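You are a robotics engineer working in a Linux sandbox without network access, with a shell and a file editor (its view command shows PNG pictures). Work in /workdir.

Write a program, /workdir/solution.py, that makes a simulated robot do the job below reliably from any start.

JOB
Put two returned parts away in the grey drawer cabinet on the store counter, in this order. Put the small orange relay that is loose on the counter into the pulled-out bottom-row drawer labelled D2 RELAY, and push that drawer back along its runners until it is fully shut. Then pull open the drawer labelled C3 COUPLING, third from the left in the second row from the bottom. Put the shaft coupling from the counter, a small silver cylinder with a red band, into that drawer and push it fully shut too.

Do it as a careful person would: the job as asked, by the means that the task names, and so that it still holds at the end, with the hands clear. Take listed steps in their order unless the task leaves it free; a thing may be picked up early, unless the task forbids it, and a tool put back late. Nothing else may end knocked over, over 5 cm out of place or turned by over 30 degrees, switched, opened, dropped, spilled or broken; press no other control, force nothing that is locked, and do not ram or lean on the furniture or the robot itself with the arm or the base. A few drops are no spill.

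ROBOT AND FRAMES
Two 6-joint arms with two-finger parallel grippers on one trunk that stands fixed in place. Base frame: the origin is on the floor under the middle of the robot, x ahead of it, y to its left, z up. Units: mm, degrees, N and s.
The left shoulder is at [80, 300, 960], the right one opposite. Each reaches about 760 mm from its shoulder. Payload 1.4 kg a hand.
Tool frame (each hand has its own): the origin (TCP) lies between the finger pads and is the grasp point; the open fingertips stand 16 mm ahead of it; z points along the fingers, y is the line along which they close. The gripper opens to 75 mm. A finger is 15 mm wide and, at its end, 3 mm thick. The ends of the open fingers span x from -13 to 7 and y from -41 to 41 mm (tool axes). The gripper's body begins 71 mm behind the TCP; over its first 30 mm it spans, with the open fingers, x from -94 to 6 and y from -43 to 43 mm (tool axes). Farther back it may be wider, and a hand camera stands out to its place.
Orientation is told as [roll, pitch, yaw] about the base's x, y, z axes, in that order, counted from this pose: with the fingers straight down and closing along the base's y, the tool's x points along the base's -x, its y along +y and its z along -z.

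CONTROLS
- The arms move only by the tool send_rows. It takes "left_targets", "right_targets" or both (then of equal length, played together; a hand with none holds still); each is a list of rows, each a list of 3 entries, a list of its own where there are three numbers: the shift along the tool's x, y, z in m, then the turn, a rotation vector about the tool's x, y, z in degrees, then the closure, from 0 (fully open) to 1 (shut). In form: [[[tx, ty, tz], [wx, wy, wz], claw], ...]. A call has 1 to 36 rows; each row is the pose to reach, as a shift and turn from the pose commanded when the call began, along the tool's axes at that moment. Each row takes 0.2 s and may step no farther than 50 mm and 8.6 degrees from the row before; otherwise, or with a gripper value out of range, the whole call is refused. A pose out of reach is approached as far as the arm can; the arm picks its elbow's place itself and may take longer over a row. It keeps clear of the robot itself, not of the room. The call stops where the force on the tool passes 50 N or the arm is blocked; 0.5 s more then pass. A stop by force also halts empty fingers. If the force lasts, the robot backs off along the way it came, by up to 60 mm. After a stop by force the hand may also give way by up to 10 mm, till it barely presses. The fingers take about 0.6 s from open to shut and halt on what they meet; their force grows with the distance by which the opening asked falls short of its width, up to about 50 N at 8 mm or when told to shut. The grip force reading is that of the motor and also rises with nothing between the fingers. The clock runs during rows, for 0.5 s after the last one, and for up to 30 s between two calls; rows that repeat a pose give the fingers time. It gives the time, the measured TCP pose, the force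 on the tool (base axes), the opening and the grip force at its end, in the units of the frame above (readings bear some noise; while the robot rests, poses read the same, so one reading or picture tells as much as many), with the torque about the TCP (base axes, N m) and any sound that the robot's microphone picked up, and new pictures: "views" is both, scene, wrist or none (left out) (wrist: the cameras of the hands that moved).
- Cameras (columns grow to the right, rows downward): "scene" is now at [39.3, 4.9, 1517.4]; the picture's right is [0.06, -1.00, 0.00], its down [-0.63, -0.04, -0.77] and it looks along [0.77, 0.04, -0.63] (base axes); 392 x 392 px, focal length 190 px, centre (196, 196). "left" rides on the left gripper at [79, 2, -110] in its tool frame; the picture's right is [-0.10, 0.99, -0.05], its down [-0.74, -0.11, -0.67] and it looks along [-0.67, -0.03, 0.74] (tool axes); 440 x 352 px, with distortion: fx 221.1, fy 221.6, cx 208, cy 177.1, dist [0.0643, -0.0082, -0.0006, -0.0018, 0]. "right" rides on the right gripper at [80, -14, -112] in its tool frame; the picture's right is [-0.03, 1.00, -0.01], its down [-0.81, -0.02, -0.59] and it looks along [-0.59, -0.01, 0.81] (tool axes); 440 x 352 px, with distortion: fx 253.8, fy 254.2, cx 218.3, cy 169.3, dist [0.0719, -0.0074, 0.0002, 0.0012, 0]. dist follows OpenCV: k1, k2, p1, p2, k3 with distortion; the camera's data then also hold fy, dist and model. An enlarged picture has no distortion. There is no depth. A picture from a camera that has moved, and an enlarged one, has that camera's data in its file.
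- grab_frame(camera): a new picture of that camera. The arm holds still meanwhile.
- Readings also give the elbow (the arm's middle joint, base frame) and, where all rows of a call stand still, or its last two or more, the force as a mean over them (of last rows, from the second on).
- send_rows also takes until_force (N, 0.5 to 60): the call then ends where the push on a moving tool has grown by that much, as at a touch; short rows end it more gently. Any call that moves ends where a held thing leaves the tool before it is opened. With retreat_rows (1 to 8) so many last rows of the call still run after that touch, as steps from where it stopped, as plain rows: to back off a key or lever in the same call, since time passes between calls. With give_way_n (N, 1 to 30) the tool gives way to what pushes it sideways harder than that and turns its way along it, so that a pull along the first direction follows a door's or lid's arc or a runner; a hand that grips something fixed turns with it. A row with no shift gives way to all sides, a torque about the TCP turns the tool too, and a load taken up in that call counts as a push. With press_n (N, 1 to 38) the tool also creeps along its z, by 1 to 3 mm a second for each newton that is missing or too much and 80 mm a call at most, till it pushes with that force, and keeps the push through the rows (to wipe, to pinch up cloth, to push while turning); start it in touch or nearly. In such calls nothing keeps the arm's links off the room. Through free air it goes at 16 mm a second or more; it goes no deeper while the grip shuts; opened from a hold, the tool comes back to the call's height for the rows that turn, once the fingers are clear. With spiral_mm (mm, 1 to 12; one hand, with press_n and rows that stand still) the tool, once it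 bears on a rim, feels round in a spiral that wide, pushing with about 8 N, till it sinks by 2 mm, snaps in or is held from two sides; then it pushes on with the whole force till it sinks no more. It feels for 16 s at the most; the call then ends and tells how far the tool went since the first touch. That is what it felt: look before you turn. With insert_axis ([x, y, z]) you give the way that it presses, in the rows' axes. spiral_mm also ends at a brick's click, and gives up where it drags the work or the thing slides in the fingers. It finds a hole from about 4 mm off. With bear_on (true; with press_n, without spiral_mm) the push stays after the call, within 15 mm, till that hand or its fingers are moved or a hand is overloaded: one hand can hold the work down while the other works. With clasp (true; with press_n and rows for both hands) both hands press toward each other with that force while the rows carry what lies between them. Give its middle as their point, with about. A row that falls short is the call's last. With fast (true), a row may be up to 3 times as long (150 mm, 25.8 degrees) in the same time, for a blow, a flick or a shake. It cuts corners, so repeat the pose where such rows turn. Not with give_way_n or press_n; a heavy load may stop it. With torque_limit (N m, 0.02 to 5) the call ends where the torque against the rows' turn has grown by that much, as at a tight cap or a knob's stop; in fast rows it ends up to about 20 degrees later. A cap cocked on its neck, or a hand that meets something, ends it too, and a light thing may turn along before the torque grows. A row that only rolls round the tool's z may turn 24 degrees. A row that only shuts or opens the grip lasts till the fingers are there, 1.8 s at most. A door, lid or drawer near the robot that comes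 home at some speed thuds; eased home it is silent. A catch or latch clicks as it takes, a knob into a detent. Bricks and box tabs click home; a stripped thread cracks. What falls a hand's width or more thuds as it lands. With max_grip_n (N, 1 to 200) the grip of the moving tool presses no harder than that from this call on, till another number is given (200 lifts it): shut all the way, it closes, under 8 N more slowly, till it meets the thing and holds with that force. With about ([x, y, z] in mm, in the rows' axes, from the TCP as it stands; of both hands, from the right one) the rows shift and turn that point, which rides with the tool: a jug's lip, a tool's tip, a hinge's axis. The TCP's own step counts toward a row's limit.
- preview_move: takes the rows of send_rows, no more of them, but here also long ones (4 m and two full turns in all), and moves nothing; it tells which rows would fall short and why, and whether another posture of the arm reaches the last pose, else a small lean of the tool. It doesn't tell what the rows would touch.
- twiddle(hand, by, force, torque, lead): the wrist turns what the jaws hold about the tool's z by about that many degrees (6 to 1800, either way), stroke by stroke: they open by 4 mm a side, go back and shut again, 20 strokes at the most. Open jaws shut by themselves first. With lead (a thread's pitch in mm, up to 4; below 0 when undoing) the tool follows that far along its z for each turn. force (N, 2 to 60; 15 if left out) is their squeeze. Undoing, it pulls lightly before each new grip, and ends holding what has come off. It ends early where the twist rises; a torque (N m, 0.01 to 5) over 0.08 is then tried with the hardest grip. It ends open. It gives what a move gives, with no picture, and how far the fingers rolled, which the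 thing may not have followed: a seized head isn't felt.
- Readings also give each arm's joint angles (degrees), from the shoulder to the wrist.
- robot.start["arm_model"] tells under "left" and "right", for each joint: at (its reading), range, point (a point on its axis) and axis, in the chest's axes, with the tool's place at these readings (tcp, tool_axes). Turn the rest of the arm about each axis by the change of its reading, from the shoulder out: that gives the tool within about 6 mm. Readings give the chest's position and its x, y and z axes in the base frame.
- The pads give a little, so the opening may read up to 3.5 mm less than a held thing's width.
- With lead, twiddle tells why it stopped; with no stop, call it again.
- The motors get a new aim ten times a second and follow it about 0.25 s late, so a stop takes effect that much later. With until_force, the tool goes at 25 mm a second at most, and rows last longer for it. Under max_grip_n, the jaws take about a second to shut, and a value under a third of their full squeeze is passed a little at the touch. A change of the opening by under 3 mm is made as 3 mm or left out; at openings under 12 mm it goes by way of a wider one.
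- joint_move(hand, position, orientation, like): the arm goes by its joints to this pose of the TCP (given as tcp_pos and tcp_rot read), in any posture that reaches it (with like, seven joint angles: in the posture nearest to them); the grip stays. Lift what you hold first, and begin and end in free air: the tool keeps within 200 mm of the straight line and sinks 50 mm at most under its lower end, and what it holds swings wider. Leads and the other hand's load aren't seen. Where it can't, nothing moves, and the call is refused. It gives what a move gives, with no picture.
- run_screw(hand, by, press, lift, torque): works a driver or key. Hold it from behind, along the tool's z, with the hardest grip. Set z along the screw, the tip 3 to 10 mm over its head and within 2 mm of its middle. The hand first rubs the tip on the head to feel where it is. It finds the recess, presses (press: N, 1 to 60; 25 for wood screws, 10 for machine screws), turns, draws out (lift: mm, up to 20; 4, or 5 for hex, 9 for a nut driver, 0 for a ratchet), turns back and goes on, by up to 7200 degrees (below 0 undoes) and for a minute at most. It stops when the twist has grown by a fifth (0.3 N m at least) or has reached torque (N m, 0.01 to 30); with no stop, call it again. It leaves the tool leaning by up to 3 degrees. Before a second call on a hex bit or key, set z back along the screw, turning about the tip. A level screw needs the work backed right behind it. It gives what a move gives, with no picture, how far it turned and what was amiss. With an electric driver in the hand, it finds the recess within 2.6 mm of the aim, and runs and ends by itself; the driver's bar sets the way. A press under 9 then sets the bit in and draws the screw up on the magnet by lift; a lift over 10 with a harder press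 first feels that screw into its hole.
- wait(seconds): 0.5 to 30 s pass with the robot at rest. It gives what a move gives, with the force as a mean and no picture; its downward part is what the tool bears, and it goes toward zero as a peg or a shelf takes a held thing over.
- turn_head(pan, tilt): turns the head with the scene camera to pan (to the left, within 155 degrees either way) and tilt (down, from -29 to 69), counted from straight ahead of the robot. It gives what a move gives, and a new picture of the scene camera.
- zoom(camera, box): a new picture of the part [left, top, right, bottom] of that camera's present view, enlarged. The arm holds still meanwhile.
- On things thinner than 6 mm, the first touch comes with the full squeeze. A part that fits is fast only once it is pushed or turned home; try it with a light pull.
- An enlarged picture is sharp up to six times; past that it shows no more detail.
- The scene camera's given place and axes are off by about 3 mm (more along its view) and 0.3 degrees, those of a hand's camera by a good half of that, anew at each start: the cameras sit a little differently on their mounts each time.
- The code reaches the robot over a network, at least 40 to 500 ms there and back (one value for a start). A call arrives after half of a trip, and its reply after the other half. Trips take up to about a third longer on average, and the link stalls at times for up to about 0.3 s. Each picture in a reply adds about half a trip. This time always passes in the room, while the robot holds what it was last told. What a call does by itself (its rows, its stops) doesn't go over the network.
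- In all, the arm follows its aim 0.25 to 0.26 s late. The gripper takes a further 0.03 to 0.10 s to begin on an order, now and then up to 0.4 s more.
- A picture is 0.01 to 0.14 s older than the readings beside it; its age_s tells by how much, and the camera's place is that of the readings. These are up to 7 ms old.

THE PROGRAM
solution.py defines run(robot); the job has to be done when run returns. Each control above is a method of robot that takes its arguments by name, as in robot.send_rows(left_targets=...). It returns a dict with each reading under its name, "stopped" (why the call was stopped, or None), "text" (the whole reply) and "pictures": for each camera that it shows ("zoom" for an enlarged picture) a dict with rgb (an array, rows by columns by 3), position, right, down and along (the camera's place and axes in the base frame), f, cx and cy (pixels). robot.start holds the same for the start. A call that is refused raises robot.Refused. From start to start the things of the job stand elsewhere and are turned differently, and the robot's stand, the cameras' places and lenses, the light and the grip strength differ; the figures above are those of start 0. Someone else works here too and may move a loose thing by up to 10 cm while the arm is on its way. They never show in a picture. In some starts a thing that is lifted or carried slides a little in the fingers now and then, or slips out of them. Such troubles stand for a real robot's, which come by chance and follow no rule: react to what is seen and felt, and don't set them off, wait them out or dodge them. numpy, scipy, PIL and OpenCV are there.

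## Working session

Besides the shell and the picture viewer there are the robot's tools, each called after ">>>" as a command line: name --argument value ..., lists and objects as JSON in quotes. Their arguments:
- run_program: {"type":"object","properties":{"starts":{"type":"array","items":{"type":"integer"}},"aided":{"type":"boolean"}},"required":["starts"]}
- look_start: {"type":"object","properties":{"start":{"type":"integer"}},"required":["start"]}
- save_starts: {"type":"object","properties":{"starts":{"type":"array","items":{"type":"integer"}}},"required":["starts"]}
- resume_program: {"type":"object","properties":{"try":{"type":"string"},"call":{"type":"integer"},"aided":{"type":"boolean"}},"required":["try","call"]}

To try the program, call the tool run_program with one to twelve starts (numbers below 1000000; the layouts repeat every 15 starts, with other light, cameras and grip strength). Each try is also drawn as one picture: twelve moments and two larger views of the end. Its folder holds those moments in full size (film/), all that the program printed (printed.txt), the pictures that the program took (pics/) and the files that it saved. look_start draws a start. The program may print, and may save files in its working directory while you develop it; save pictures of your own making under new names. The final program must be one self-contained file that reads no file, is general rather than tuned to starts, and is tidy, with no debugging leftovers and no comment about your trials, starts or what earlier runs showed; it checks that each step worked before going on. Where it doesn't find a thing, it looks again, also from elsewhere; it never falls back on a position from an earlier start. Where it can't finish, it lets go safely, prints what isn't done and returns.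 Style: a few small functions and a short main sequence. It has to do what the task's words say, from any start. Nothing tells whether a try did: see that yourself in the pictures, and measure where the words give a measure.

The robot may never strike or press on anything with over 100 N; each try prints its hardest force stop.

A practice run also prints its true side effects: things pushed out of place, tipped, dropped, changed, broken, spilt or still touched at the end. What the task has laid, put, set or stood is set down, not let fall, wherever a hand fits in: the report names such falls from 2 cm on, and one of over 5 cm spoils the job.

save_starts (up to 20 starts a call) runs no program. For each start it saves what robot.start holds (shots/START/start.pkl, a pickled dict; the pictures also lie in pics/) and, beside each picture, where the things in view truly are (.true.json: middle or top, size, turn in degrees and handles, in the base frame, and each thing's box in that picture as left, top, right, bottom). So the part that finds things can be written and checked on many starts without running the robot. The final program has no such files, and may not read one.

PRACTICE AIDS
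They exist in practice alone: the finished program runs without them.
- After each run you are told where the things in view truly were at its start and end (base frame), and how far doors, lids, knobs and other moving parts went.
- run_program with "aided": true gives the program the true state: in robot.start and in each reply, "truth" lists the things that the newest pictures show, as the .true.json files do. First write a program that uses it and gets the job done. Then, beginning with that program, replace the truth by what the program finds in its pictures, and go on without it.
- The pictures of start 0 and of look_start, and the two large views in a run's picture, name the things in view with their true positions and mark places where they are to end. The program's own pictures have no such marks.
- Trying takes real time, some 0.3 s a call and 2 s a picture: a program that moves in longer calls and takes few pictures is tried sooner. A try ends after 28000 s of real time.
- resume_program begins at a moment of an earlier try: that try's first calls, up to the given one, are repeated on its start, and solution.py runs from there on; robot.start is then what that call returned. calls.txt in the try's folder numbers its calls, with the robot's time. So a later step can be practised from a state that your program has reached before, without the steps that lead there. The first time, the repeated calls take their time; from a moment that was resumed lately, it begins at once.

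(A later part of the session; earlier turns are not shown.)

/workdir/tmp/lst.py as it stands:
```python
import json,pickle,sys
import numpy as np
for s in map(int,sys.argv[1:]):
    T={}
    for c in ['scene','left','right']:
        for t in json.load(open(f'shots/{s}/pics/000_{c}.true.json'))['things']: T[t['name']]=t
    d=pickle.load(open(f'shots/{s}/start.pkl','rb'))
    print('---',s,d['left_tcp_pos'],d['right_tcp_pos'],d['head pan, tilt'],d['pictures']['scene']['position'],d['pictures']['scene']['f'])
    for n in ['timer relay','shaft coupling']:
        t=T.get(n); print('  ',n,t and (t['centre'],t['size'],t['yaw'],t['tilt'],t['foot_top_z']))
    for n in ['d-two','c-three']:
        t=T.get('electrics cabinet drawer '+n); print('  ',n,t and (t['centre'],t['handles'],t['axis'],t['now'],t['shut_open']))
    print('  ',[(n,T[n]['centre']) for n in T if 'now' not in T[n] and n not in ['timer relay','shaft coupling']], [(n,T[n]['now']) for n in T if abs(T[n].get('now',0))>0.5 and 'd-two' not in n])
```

```bash
cd /workdir && sed -i "s/T\[n\]\['centre'\]/T[n].get('centre')/" tmp/lst.py; python3 tmp/lst.py 13 14 15 30 1005 16 31 20 35 21 36 25 40| cut -c1-200; grep -h -o '{"name": "[^"]*d-two floor[^}]*}' shots/*/pics/*scene.true.json; cat shots/*/pics/*scene.true.json | grep -o '"name": "[^"]*"' | sort | uniq -c | grep -v 'drawer [a-d]-[a-z]*"'; cat shots/12/pics/000_scene.true.json
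```

```text
--- 13 [397.1, 299.5, 885.5] [397.5, -303.2, 884.3] [1.7, 46.1] [  34.4    2.5 1507.5] 147.9
   timer relay ([400.0, -30.0, 831.0], [27.0, 21.0, 36.0], -76.0, 0, [813.0, 850.0])
   shaft coupling ([435.0, -155.0, 830.0], [28.0, 28.0, 33.0], 7.0, 0, [813.0, 846.0])
   d-two ([652.0, -21.0, 854.0], [[551.0, -12.0, 866.0]], [-1.0, 0.08, 0.0], 139.1, [0.0, 151.0])
   c-three ([779.0, -170.0, 957.0], [[679.0, -162.0, 968.0]], [-1.0, 0.08, 0.0], 0.0, [0.0, 151.0])
   [('issue card', [477.0, 260.0, 813.0]), ('pre-inked stamp', [459.0, 454.0, 847.0]), ('plug-in relay', [656.0, 7.0, 849.0]), ('camera cable', [631.0, -659.0, 818.0])] []
--- 14 [393.6, 299.4, 890.6] [397.2, -302.6, 884.4] [-22.6, 46.7] [  27.8  -30.6 1506.7] 175.7
   timer relay ([360.0, -116.0, 817.0], [26.0, 21.0, 36.0], -36.0, 0, [799.0, 835.0])
   shaft coupling ([311.0, -152.0, 815.0], [30.0, 30.0, 32.0], 16.0, 0, [799.0, 831.0])
   d-two ([585.0, -25.0, 843.0], [[491.0, -24.0, 855.0]], [-1.0, 0.02, 0.0], 129.9, [0.0, 140.0])
   c-three ([713.0, -165.0, 952.0], [[619.0, -163.0, 964.0]], [-1.0, 0.02, 0.0], 0.0, [0.0, 140.0])
   [('issue card', [381.0, 241.0, 800.0]), ('pre-inked stamp', [309.0, 430.0, 832.0]), ('plug-in relay', [587.0, 3.0, 836.0]), ('camera cable', [623.0, -569.0, 804.0])] []
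--- 15 [305.9, 300.5, 1033.2] [236.6, -462.9, 1034.6] [3.4, 42.3] [  37.3    4.9 1513. ] 195.7
   timer relay ([427.0, -32.0, 918.0], [30.0, 23.0, 40.0], -46.0, 0, [898.0, 938.0])
   shaft coupling ([515.0, -160.0, 917.0], [31.0, 31.0, 38.0], 7.0, 0, [898.0, 936.0])
   d-two ([656.0, -9.0, 943.0], [[551.0, -12.0, 956.0]], [-1.0, -0.03, 0.0], 156.1, [0.0, 156.0])
   c-three ([816.0, -170.0, 1057.0], [[712.0, -173.0, 1070.0]], [-1.0, -0.03, 0.0], 0.0, [0.0, 156.0])
   [('issue card', [421.0, 296.0, 898.0]), ('pre-inked stamp', [463.0, 509.0, 935.0])] []
--- 30 [306.0, 300.6, 1033.2] [236.9, -463.1, 1034.6] [5.6, 36.0] [  41.1    8.5 1522.4] 147.4
   timer relay ([427.0, -32.0, 918.0], [30.0, 23.0, 40.0], -46.0, 0, [898.0, 938.0])
   shaft coupling ([515.0, -160.0, 917.0], [31.0, 31.0, 38.0], 7.0, 0, [898.0, 936.0])
   d-two ([656.0, -9.0, 943.0], [[551.0, -12.0, 956.0]], [-1.0, -0.03, 0.0], 156.1, [0.0, 156.0])
   c-three ([816.0, -170.0, 1057.0], [[712.0, -173.0, 1070.0]], [-1.0, -0.03, 0.0], 0.0, [0.0, 156.0])
   [('issue card', [421.0, 296.0, 898.0]), ('pre-inked stamp', [463.0, 509.0, 935.0])] []
--- 1005 [306.1, 300.3, 1033.2] [236.6, -463.3, 1034.6] [-1.9, 45.1] [  35.3   -2.7 1509. ] 181.1
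   timer relay ([427.0, -32.0, 918.0], [30.0, 23.0, 40.0], -46.0, 0, [898.0, 938.0])
   shaft coupling ([515.0, -160.0, 917.0], [31.0, 31.0, 38.0], 7.0, 0, [898.0, 936.0])
   d-two ([656.0, -9.0, 943.0], [[551.0, -12.0, 956.0]], [-1.0, -0.03, 0.0], 156.1, [0.0, 156.0])
   c-three ([816.0, -170.0, 1057.0], [[712.0, -173.0, 1070.0]], [-1.0, -0.03, 0.0], 0.0, [0.0, 156.0])
   [('issue card', [421.0, 296.0, 898.0]), ('pre-inked stamp', [463.0, 509.0, 935.0])] []
--- 16 [397.1, 299.5, 886.4] [398.3, -300.1, 885.5] [-21.7, 51.1] [  24.6  -28.1 1500.6] 146.4
   timer relay ([536.0, -132.0, 827.0], [27.0, 21.0, 36.0], 8.0, 0, [808.0, 845.0])
   shaft coupling ([462.0, -162.0, 826.0], [31.0, 31.0, 36.0], -8.0, 0, [808.0, 844.0])
   d-two ([636.0, -23.0, 852.0], [[542.0, -19.0, 864.0]], [-1.0, 0.04, 0.0], 141.0, [0.0, 141.0])
   c-three ([771.0, -167.0, 961.0], [[677.0, -163.0, 973.0]], [-1.0, 0.04, 0.0], 0.0, [0.0, 141.0])
   [('issue card', [441.0, 250.0, 809.0]), ('pre-inked stamp', [482.0, 441.0, 842.0]), ('camera cable', [628.0, -594.0, 813.0])] []
--- 31 [397.7, 301.1, 884.6] [397.6, -300.6, 884.3] [2.1, 45.9] [  34.5    3.  1507.8] 187.5
   timer relay ([536.0, -132.0, 827.0], [27.0, 21.0, 36.0], 8.0, 0, [808.0, 845.0])
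   shaft coupling ([462.0, -162.0, 826.0], [31.0, 31.0, 36.0], -8.0, 0, [808.0, 844.0])
   d-two ([636.0, -23.0, 852.0], [[542.0, -19.0, 864.0]], [-1.0, 0.04, 0.0], 141.0, [0.0, 141.0])
   c-three ([771.0, -167.0, 961.0], [[677.0, -163.0, 973.0]], [-1.0, 0.04, 0.0], 0.0, [0.0, 141.0])
   [('issue card', [441.0, 250.0, 809.0]), ('pre-inked stamp', [482.0, 441.0, 842.0]), ('camera cable', [628.0, -594.0, 813.0]), ('camera cable plug', [598.0, -635.0, 813.0])] []
--- 20 [306.0, 302.4, 1033.1] [237.3, -462.6, 1034.3] [-35.1, 33.2] [  26.9  -51.1 1526.7] 157.6
   timer relay ([390.0, -342.0, 923.0], [30.0, 24.0, 41.0], 10.0, 0, [903.0, 944.0])
   shaft coupling ([321.0, -372.0, 923.0], [34.0, 34.0, 40.0], -27.0, 0, [903.0, 942.0])
   d-two ([630.0, -474.0, 947.0], [[550.0, -400.0, 959.0]], [-0.73, 0.68, 0.0], 163.6, [0.0, 164.0])
   c-three ([636.0, -708.0, 1057.0], [[556.0, -633.0, 1070.0]], [-0.73, 0.68, 0.0], 0.0, [0.0, 164.0])
   [] []
--- 35 [306.2, 298.0, 1033.0] [238.0, -461.2, 1034.0] [-41.1, 46.0] [  14.6  -52.9 1507.5] 164.4
   timer relay ([390.0, -342.0, 923.0], [30.0, 24.0, 41.0], 10.0, 0, [903.0, 944.0])
   shaft coupling ([321.0, -372.0, 923.0], [34.0, 34.0, 40.0], -27.0, 0, [903.0, 942.0])
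   d-two ([630.0, -474.0, 947.0], [[550.0, -400.0, 959.0]], [-0.73, 0.68, 0.0], 163.6, [0.0, 164.0])
   c-three ([636.0, -708.0, 1057.0], [[556.0, -633.0, 1070.0]], [-0.73, 0.68, 0.0], 0.0, [0.0, 164.0])
   [] []
--- 21 [396.4, 300.6, 885.8] [397.3, -302.3, 884.5] [-76.2, 39.1] [ -25.5  -83.1 1517.7] 178.0
   timer relay ([177.0, -584.0, 947.0], [30.0, 24.0, 41.0], -24.0, 0, [926.0, 967.0])
   shaft coupling ([21.0, -671.0, 945.0], [32.0, 32.0, 38.0], -70.0, 0, [926.0, 964.0])
   d-two ([215.0, -784.0, 976.0], [[205.0, -673.0, 990.0]], [-0.09, 1.0, 0.0], 167.1, [0.0, 167.0])
   c-three ([80.0, -964.0, 1101.0], [[70.0, -853.0, 1115.0]], [-0.09, 1.0, 0.0], 0.0, [0.0, 167.0])
   [('pre-inked stamp', [704.0, -576.0, 964.0])] []
--- 36 [396.4, 299.6, 885.6] [397.5, -298.1, 884.4] [-89.5, 39.4] [ -45.2  -85.4 1517.2] 166.1
   timer relay ([177.0, -584.0, 947.0], [30.0, 24.0, 41.0], -24.0, 0, [926.0, 967.0])
   shaft coupling ([21.0, -671.0, 945.0], [32.0, 32.0, 38.0], -70.0, 0, [926.0, 964.0])
   d-two ([215.0, -784.0, 976.0], [[205.0, -673.0, 990.0]], [-0.09, 1.0, 0.0], 167.1, [0.0, 167.0])
   c-three ([80.0, -964.0, 1101.0], [[70.0, -853.0, 1115.0]], [-0.09, 1.0, 0.0], 0.0, [0.0, 167.0])
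   [('issue card', [484.0, -545.0, 927.0]), ('pre-inked stamp', [704.0, -576.0, 964.0])] []
--- 25 [396.5, 301.1, 885.3] [396.8, -299.9, 884.6] [39.0, 39.7] [  20.3   53.6 1516.7] 174.1
   timer relay ([437.0, 271.0, 795.0], [26.0, 20.0, 35.0], 172.0, 0, [777.0, 812.0])
   shaft coupling ([527.0, 223.0, 793.0], [29.0, 29.0, 32.0], 57.0, 0, [777.0, 809.0])
   d-two ([534.0, 369.0, 821.0], [[461.0, 311.0, 833.0]], [-0.78, -0.62, 0.0], 132.7, [0.0, 140.0])
   c-three ([731.0, 334.0, 931.0], [[658.0, 276.0, 943.0]], [-0.78, -0.62, 0.0], 0.0, [0.0, 140.0])
   [('issue card', [206.0, 467.0, 777.0])] []
--- 40 [396.2, 300.4, 884.5] [397.2, -302.4, 884.5] [33.9, 41.6] [  23.6   46.7 1513.9] 161.9
   timer relay ([437.0, 271.0, 795.0], [26.0, 20.0, 35.0], 172.0, 0, [777.0, 812.0])
   shaft coupling ([527.0, 223.0, 793.0], [29.0, 29.0, 32.0], 57.0, 0, [777.0, 809.0])
   d-two ([534.0, 369.0, 821.0], [[461.0, 311.0, 833.0]], [-0.78, -0.62, 0.0], 132.7, [0.0, 140.0])
   c-three ([731.0, 334.0, 931.0], [[658.0, 276.0, 943.0]], [-0.78, -0.62, 0.0], 0.0, [0.0, 140.0])
   [('issue card', [206.0, 467.0, 777.0])] []
{"name": "electrics cabinet drawer d-two floor", "top": [608.0, -34.0, 810.0], "size": [123.0, 119.0], "yaw": -96.0}
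      1 "name": "camera cable plug"
     11 "name": "camera cable"
      1 "name": "electrics cabinet drawer d-two floor"
     36 "name": "issue card"
     13 "name": "plug-in relay"
     32 "name": "pre-inked stamp"
     40 "name": "shaft coupling"
     40 "name": "timer relay"
{"time_s": 0.0, "things": [{"name": "timer relay", "centre": [391.0, -51.0, 810.0], "size": [26.0, 21.0, 36.0], "yaw": -9.0, "tilt": 0, "foot_top_z": [793.0, 828.0], "box": [197, 256, 203, 266]}, {"name": "electrics cabinet drawer d-two floor", "top": [608.0, -34.0, 810.0], "size": [123.0, 119.0], "yaw": -96.0}, {"name": "electrics cabinet drawer d-two", "centre": [606.0, -34.0, 833.0], "handles": [[507.0, -24.0, 844.0]], "moves": "slides", "axis": [-1.0, 0.1, 0.0], "now": 137.3, "shut_open": [0.0, 149.0], "box": [175, 194, 208, 233]}, {"name": "electrics cabinet drawer c-three", "centre": [728.0, -196.0, 934.0], "handles": [[629.0, -186.0, 945.0]], "moves": "slides", "axis": [-1.0, 0.1, 0.0], "now": 0.0, "shut_open": [0.0, 149.0], "box": [210, 178, 243, 195]}, {"name": "shaft coupling", "centre": [511.0, -153.0, 810.0], "size": [28.0, 28.0, 35.0], "yaw": -6.0, "tilt": 0, "foot_top_z": [793.0, 828.0], "box": [217, 229, 224, 239]}, {"name": "issue card", "centre": [445.0, 264.0, 793.0], "size": [141.0, 94.0, 1.0], "yaw": -92.0, "tilt": 0, "foot_top_z": [793.0, 793.0], "box": [101, 245, 141, 268]}, {"name": "pre-inked stamp", "centre": [543.0, 443.0, 825.0], "size": [51.0, 26.0, 66.0], "yaw": -96.0, "tilt": 0, "foot_top_z": [793.0, 858.0], "box": [77, 228, 84, 240]}, {"name": "plug-in relay", "centre": [604.0, -64.0, 828.0], "size": [26.0, 21.0, 36.0], "yaw": -11.0, "tilt": 0, "foot_top_z": [810.0, 846.0], "box": [196, 212, 201, 219]}, {"name": "electrics cabinet drawer c-four", "centre": [713.0, -344.0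, 934.0], "handles": [[614.0, -334.0, 945.0]], "moves": "slides", "axis": [-1.0, 0.1, 0.0], "now": 0.0, "shut_open": [0.0, 149.0], "box": [242, 179, 278, 195]}, {"name": "electrics cabinet drawer d-four", "centre": [713.0, -344.0, 833.0], "handles": [[614.0, -334.0, 844.0]], "moves": "slides", "axis": [-1.0, 0.1, 0.0], "now": 0.0, "shut_open": [0.0, 149.0], "box": [239, 196, 268, 210]}, {"name": "electrics cabinet drawer d-three", "centre": [728.0, -196.0, 833.0], "handles": [[629.0, -186.0, 844.0]], "moves": "slides", "axis": [-1.0, 0.1, 0.0], "now": 0.0, "shut_open": [0.0, 149.0], "box": [209, 195, 239, 210]}, {"name": "electrics cabinet drawer b-four", "centre": [713.0, -344.0, 1035.0], "handles": [[614.0, -334.0, 1046.0]], "moves": "slides", "axis": [-1.0, 0.1, 0.0], "now": 0.0, "shut_open": [0.0, 149.0], "box": [246, 158, 286, 178]}, {"name": "camera cable", "centre": [602.0, -584.0, 797.0], "corners": [[617.0, -520.0, 795.0], [541.0, -627.0, 800.0], [623.0, -646.0, 795.0], [681.0, -549.0, 797.0]], "top_z": 801.0, "box": [287, 208, 318, 224]}, {"name": "plug-in relay", "centre": [611.0, -4.0, 828.0], "size": [26.0, 21.0, 36.0], "yaw": -10.0, "tilt": 0, "foot_top_z": [810.0, 846.0], "box": [183, 211, 188, 218]}, {"name": "electrics cabinet drawer b-three", "centre": [728.0, -196.0, 1035.0], "handles": [[629.0, -186.0, 1046.0]], "moves": "slides", "axis": [-1.0, 0.1, 0.0], "now": 0.0, "shut_open": [0.0, 149.0], "box": [211, 158, 247, 178]}, {"name": "fittings cabinet drawer c-four", "centre": [786.0, 301.0, 937.0], "handles": [[692.0, 310.0, 948.0]], "moves": "slides", "axis": [-1.0, 0.1, 0.0], "now": 0.0, "shut_open": [0.0, 141.0], "box": [97, 174, 132, 191]}]}
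```

```bash
cd /workdir && cat > solution.py <<'E'
import numpy as np, time
def run(robot):
    print([m for m in dir(robot) if not m.startswith('_')])
    for box in ([176,170,241,235],[215,140,280,205],[195,220,260,285],[130,70,340,280],[30,170,140,280]):
        t=time.time()
        r=robot.zoom(camera='scene',box=box)
        p=r['pictures']['zoom']
        print(time.time()-t,r.keys(),r['text'],{k:(v.shape if k=='rgb' else v) for k,v in p.items()})
    r=robot.zoom(camera='left',box=[0,0,440,352])
    p=r['pictures']['zoom']
    print({k:(v.shape if k=='rgb' else v) for k,v in p.items()})
    r=robot.zoom(camera='scene',box=[100,100,300,200])
    p=r['pictures']['zoom']
    print({k:(v.shape if k=='rgb' else v) for k,v in p.items()})
    r=robot.turn_head(pan=40,tilt=39)
    print(r['text'])
    r=robot.send_rows(left_targets=[[[0,0,-0.02*i],[0,0,-8*i],0] for i in range(1,6)],views='both')
    print(r['text'])
    r=robot.send_rows(left_targets=[[[0,0,0],[0,0,-8*i],0.7] for i in range(1,6)],views='both')
    print(r['text'])
    r=robot.preview_move(left_targets=[[[-0.3,0,0],[0,0,0],0.7],[[-0.6,0,0],[0,0,0],0.7]])
    print(r)
E
```

```text
(no output)
```

>>> run_program --starts '[0]' --aided true

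```text
start 0: the program ran to its end; ended at 8 s after 11 calls; force stops 0; side effects: none; picture: runs/004_start0/film.png
truly, at the start (base frame, mm): timer relay middle [427.0, -32.0, 918.0], turned -46.0 degrees; electrics cabinet drawer d-two middle [656.0, -9.0, 943.0], slid to 156.1 (shut 0.0, open 156.0); electrics cabinet drawer c-three middle [816.0, -170.0, 1057.0], slid to 0.0 (shut 0.0, open 156.0); shaft coupling middle [515.0, -160.0, 917.0], turned 7.0 degrees; issue card middle [421.0, 296.0, 898.0], turned -85.0 degrees; pre-inked stamp middle [463.0, 509.0, 935.0], turned -89.0 degrees
truly, at the end (base frame, mm): timer relay middle [427.0, -32.0, 918.0], turned -46.0 degrees; electrics cabinet drawer d-two middle [656.0, -9.0, 943.0], slid to 156.1 (shut 0.0, open 156.0); electrics cabinet drawer c-three middle [816.0, -170.0, 1057.0], slid to 0.0 (shut 0.0, open 156.0); shaft coupling middle [515.0, -160.0, 917.0], turned 7.0 degrees; issue card middle [421.0, 296.0, 898.0], turned -85.0 degrees; pre-inked stamp middle [463.0, 509.0, 935.0], turned -89.0 degrees
truly, parts that move: electrics cabinet drawer d-two slides from 0 (shut) to 156 (open) mm: 156.1 at the start, 156.1 to 156.1 on the way, 156.1 at the end; electrics cabinet drawer c-three slides from 0 (shut) to 156 (open) mm: 0 at the start, 0 to 0 on the way, 0 at the end
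 0.0, 0.02]
right_grip_width: 75.2
right_gripper_force: 0.0
right_joint angles: [-36.2, 1.3, 0.0, 90.8, 87.5, 90.6, -35.9]
right_elbow: [80.9, -315.0, 1224.1]
left joints allow a turn about the tool's z of: [120.0, -120.0]
chest position: [0.0, -0.0, 959.9]
chest axes: [[1.0, 0.0, 0.0], [0.0, 1.0, 0.0], [0.0, 0.0, 1.0]]
head pan, tilt: [40.0, 39.1]
t: 7.6
left_tcp_pos: [305.8, 299.5, 1033.3]
left_tcp_rot: [0.0, -0.2, 40.2]
left_wrist_force: [-1.6, -0.6, -1.1]
left_moment: [-0.05, 0.0, -0.09]
left_grip_width: 22.4
left_gripper_force: 0.0
left_joint angles: [-5.6, 2.8, 0.0, 89.6, 87.5, 90.1, 34.6]
left_elbow: [93.1, 303.2, 1223.8]
right_tcp_pos: [236.7, -463.1, 1034.7]
right_tcp_rot: [-0.7, 0.0, -0.2]
right_wrist_force: [0.7, 0.3, -0.5]
right_moment: [-0.03, 0.01, -0.01]
right_grip_width: 75.2
right_gripper_force: 0.2
right_joint angles: [-36.2, 1.3, 0.0, 90.8, 87.5, 90.6, -35.9]
right_elbow: [80.9, -315.0, 1224.1]
left joints allow a turn about the tool's z of: [160.0, -80.0]
chest position: [0.0, -0.0, 959.9]
chest axes: [[1.0, 0.0, 0.0], [0.0, 1.0, 0.0], [0.0, 0.0, 1.0]]
head pan, tilt: [40.0, 39.1]
{'stopped': None, 'text': 'left hand would fall short: row 1, 2 (row 1: joint 4 at its end (1 is at the shoulder); short by 260.0 mm and 0.0 degrees; no clear posture reaches the last pose from here)', 'left hand would fall short': 'row 1, 2 (row 1: joint 4 at its end (1 is at the shoulder); short by 260.0 mm and 0.0 degrees; no clear posture reaches the last pose from here)', 'truth': [{'name': 'timer relay', 'centre': [427.0, -32.0, 918.0], 'size': [30.0, 23.0, 40.0], 'yaw': -46.0, 'tilt': 0, 'foot_top_z': [898.0, 938.0]}, {'name': 'electrics cabinet drawer d-two', 'centre': [656.0, -9.0, 943.0], 'handles': [[551.0, -12.0, 956.0]], 'moves': 'slides', 'axis': [-1.0, -0.03,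 0.0], 'now': 156.1, 'shut_open': [0.0, 156.0]}, {'name': 'electrics cabinet drawer c-three', 'centre': [816.0, -170.0, 1057.0], 'handles': [[712.0, -173.0, 1070.0]], 'moves': 'slides', 'axis': [-1.0, -0.03, 0.0], 'now': 0.0, 'shut_open': [0.0, 156.0]}, {'name': 'shaft coupling', 'centre': [515.0, -160.0, 917.0], 'size': [31.0, 31.0, 38.0], 'yaw': 7.0, 'tilt': 0, 'foot_top_z': [898.0, 936.0]}, {'name': 'issue card', 'centre': [421.0, 296.0, 898.0], 'size': [159.0, 106.0, 1.0], 'yaw': -85.0, 'tilt': 0, 'foot_top_z': [898.0, 898.0]}, {'name': 'pre-inked stamp', 'centre': [463.0, 509.0, 935.0], 'size': [57.0, 30.0, 74.0], 'yaw': -89.0, 'tilt': 0, 'foot_top_z': [898.0, 972.0]}], 'pictures': {}}
```

```bash
cd /workdir && ls -R runs/004_start0 | head -70; cat runs/004_start0/calls.txt; cut -c1-700 runs/004_start0/printed.txt | head -60
```

```text
runs/004_start0:
calls.txt
film
film.png
pics
printed.txt
solution.py

runs/004_start0/film:
00_0s.png
01_0s.png
02_4s.png
03_4s.png
04_4s.png
05_6s.png
06_6s.png
07_8s.png
08_8s.png
09_8s.png
10_8s.png
11_8s.png

runs/004_start0/pics:
000_left.json
000_left.png
000_right.json
000_right.png
000_scene.json
000_scene.png
001_zoom.json
001_zoom.png
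002_zoom.json
002_zoom.png
003_zoom.json
003_zoom.png
004_zoom.json
004_zoom.png
005_zoom.json
005_zoom.png
006_zoom.json
006_zoom.png
007_zoom.json
007_zoom.png
008_scene.json
008_scene.png
009_left.json
009_left.png
009_scene.json
009_scene.png
010_left.json
010_left.png
010_scene.json
010_scene.png
1 0.1 s zoom
2 0.6 s zoom
3 0.9 s zoom
4 1.4 s zoom
5 1.8 s zoom
6 2.2 s zoom
7 2.6 s zoom
8 4.4 s turn_head
9 5.5 s send_rows
10 7.6 s send_rows
11 8.2 s preview_move
['Refused', 'start']
0.5017209053039551 dict_keys(['stopped', 'text', '6.03 times; it has an f, cx and cy of its own', 'truth', 'pictures']) 6.03 times; it has an f, cx and cy of its own {'position': array([  39.3,    4.9, 1517.4]), 'right': array([ 0.0578, -0.9983,  0.    ]), 'down': array([-0.6321, -0.0366, -0.774 ]), 'along': array([ 0.7727,  0.0447, -0.6332]), 'f': 1148.2, 'cx': 120.6, 'cy': 156.8, 'age_s': 0.019, 'rgb': (392, 392, 3)}
0.6256527900695801 dict_keys(['stopped', 'text', '6.03 times; it has an f, cx and cy of its own', 'truth', 'pictures']) 6.03 times; it has an f, cx and cy of its own {'position': array([  39.3,    4.9, 1517.4]), 'right': array([ 0.0578, -0.9983,  0.    ]), 'down': array([-0.6321, -0.0366, -0.774 ]), 'along': array([ 0.7727,  0.0447, -0.6332]), 'f': 1148.2, 'cx': -114.6, 'cy': 337.7, 'age_s': 0.019, 'rgb': (392, 392, 3)}
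0.574432373046875 dict_keys(['stopped', 'text', '6.03 times; it has an f, cx and cy of its own', 'truth', 'pictures']) 6.03 times; it has an f, cx and cy of its own {'position': array([  39.3,    4.9, 1517.4]), 'right': array([ 0.0578, -0.9983,  0.    ]), 'down': array([-0.6321, -0.0366, -0.774 ]), 'along': array([ 0.7727,  0.0447, -0.6332]), 'f': 1148.2, 'cx': 6.0, 'cy': -144.7, 'age_s': 0.02, 'rgb': (392, 392, 3)}
0.5838780403137207 dict_keys(['stopped', 'text', '1.87 times; it has an f, cx and cy of its own', 'truth', 'pictures']) 1.87 times; it has an f, cx and cy of its own {'position': array([  39.3,    4.9, 1517.4]), 'right': array([ 0.0578, -0.9983,  0.    ]), 'down': array([-0.6321, -0.0366, -0.774 ]), 'along': array([ 0.7727,  0.0447, -0.6332]), 'f': 355.4, 'cx': 123.2, 'cy': 235.2, 'age_s': 0.05, 'rgb': (392, 392, 3)}
0.5491600036621094 dict_keys(['stopped', 'text', '3.56 times; it has an f, cx and cy of its own', 'truth', 'pictures']) 3.56 times; it has an f, cx and cy of its own {'position': array([  39.3,    4.9, 1517.4]), 'right': array([ 0.0578, -0.9983,  0.    ]), 'down': array([-0.6321, -0.0366, -0.774 ]), 'along': array([ 0.7727,  0.0447, -0.6332]), 'f': 678.5, 'cx': 591.6, 'cy': 92.7, 'age_s': 0.04, 'rgb': (392, 392, 3)}
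{'position': array([ 226.7,  303.5, 1143.8]), 'right': array([0.1038, 0.9931, 0.0555]), 'down': array([ 0.7336, -0.1142,  0.6699]), 'along': array([ 0.6717, -0.0288, -0.7403]), 'f': 228.5, 'cx': 209.9, 'cy': 176.1, 'age_s': 0.026, 'rgb': (351, 440, 3)}
{'position': array([  39.3,    4.9, 1517.4]), 'right': array([ 0.0578, -0.9983,  0.    ]), 'down': array([-0.6321, -0.0366, -0.774 ]), 'along': array([ 0.7727,  0.0447, -0.6332]), 'f': 373.1, 'cx': 188.2, 'cy': 286.2, 'age_s': 0.028, 'rgb': (392, 392, 3)}
t: 4.4
left_tcp_pos: [305.9, 300.2, 1033.2]
left_tcp_rot: [0.1, -0.2, -0.4]
left_wrist_force: [-0.1, 0.0, -0.1]
left_moment: [0.01, 0.01, 0.03]
left_grip_width: 75.2
left_gripper_force: 0.1
left_joint angles: [0.1, 4.8, 0.0, 87.4, 87.6, 90.1, -0.2]
left_elbow: [102.0, 300.0, 1223.1]
right_tcp_pos: [236.7, -463.1, 1034.7]
right_tcp_rot: [-0.7, 0.0, -0.3]
right_wrist_force: [-1.0, 0.2, -0.1]
right_moment: [0.0, 0.03, 0.01]
right_grip_width: 75.2
right_gripper_force: 0.1
right_joint angles: [-36.2, 1.3, 0.0, 90.8, 87.5, 90.6, -35.9]
right_elbow: [80.9, -315.0, 1224.1]
chest position: [0.0, -0.0, 959.9]
chest axes: [[1.0, 0.0, 0.0], [0.0, 1.0, 0.0], [0.0, 0.0, 1.0]]
head pan, tilt: [40.0, 39.1]
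t: 5.5
left_tcp_pos: [305.5, 300.1, 1033.3]
left_tcp_rot: [0.1, -0.1, 0.3]
left_wrist_force: [-1.1, 0.2, -1.5]
left_moment: [-0.04, -0.04, -0.02]
left_grip_width: 75.2
left_gripper_force: 0.1
left_joint angles: [0.0, 4.8, 0.0, 87.4, 87.7, 90.1, 0.3]
left_elbow: [102.0, 300.0, 1223.1]
left hand out of reach, approached as far as the arm can: row 1 (row 1: joint 4 at its end (1 is at the shoulder); short by 19.0 mm and 7.0 degrees)
right_tcp_pos: [236.7, -463.1, 1034.7]
right_tcp_rot: [-0.7, 0.0, -0.3]
right_wrist_force: [0.1, -0.1, 0.1]
right_moment: [0.01, 0.0, 0.02]
right_grip_width: 75.2
right_gripper_force: 0.0
right_joint angles: [-36.2, 1.3, 0.0, 90.8, 87.5, 90.6, -35.9]
right_elbow: [80.9, -315.0, 1224.1]
left joints allow a turn about the tool's z of: [120.0, -120.0]
chest position: [0.0, -0.0, 959.9]
chest axes: [[1.0, 0.0, 0.0], [0.0, 1.0, 0.0], [0.0, 0.0, 1.0]]
head pan, tilt: [40.0, 39.1]
t: 7.6
left_tcp_pos: [305.8, 299.5, 1033.3]
left_tcp_rot: [0.0, -0.2, 40.2]
left_wrist_force: [-1.6, -0.6, -1.1]
left_moment: [-0.05, 0.0, -0.09]
left_grip_width: 22.4
left_gripper_force: 0.0
left_joint angles: [-5.6, 2.8, 0.0, 89.6, 87.5, 90.1, 34.6]
left_elbow: [93.1, 303.2, 1223.8]
right_tcp_pos: [236.7, -463.1, 1034.7]
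```

View /workdir/runs/004_start0/film.png

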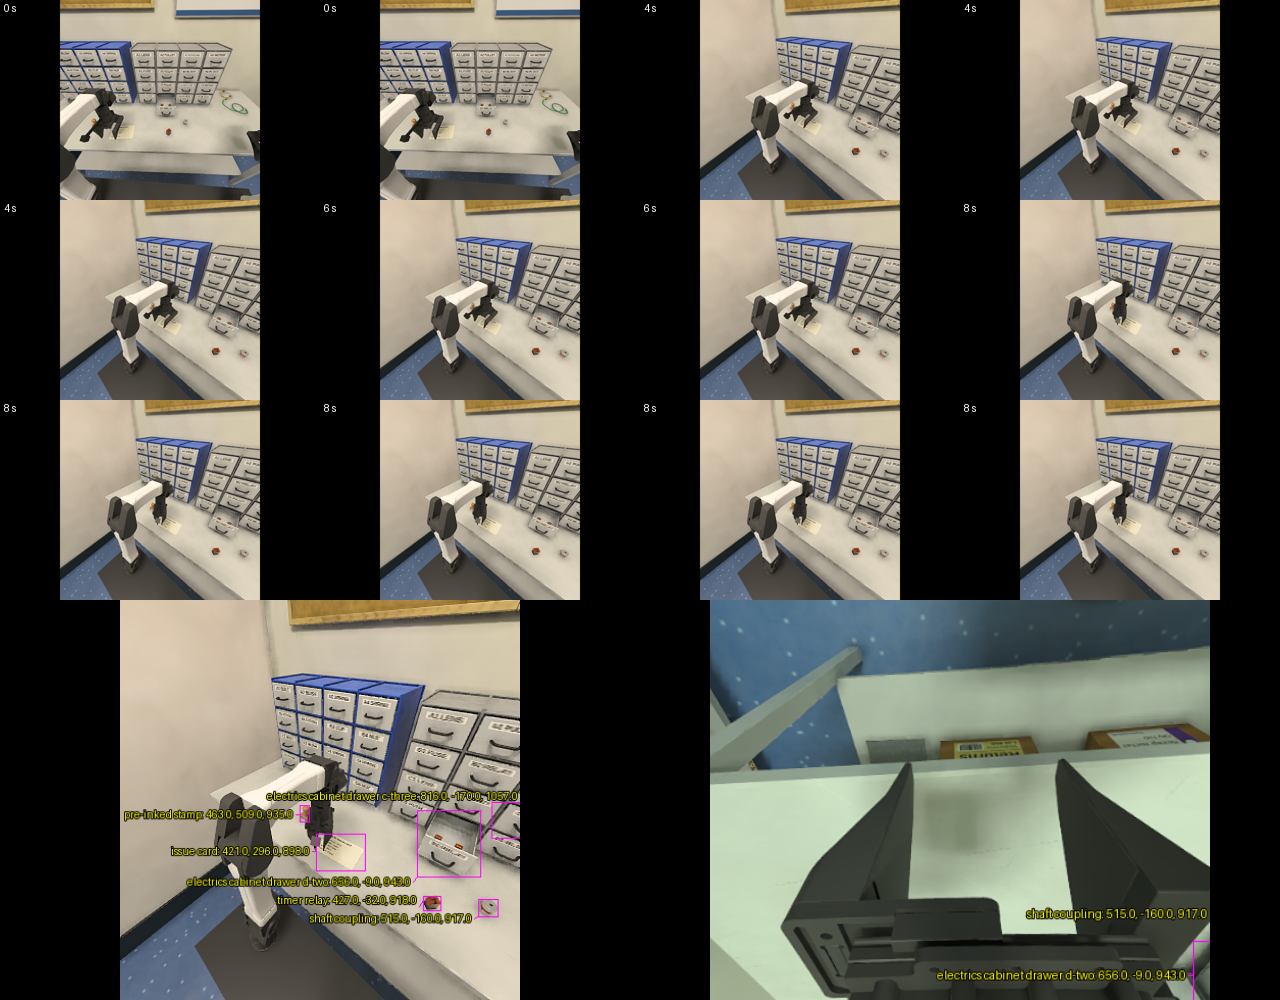

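```bash
cd /workdir && cat > tmp/mont.py <<'E'
import sys,cv2,numpy as np,os
def mont(ims,out,cols=3,size=588,labels=None):
    t=[]
    for i,im in enumerate(ims):
        s=size/max(im.shape[:2])
        im=cv2.resize(im,None,fx=s,fy=s,interpolation=cv2.INTER_CUBIC if s>1 else cv2.INTER_AREA)
        if im.ndim==2: im=cv2.cvtColor(im,cv2.COLOR_GRAY2BGR)
        if labels: cv2.putText(im,labels[i],(3,15),0,0.5,(0,0,255),1)
        t.append(im)
    h=max(i.shape[0] for i in t); w=max(i.shape[1] for i in t)
    t=[cv2.copyMakeBorder(i,0,h-i.shape[0],0,w-i.shape[1],0) for i in t]
    while len(t)%cols: t.append(t[0]*0)
    cv2.imwrite(out,np.vstack([np.hstack(t[i:i+cols]) for i in range(0,len(t),cols)]))
if __name__=='__main__':
    fs=sys.argv[4:]
    mont([cv2.imread(f) for f in fs],sys.argv[1],int(sys.argv[2]),int(sys.argv[3]),[f.replace('runs/','').replace('/pics','').replace('.png','') for f in fs])
E
python3 tmp/mont.py tmp/a.png 3 600 runs/004_start0/pics/00[1-6]_zoom.png
```

```text
(no output)
```

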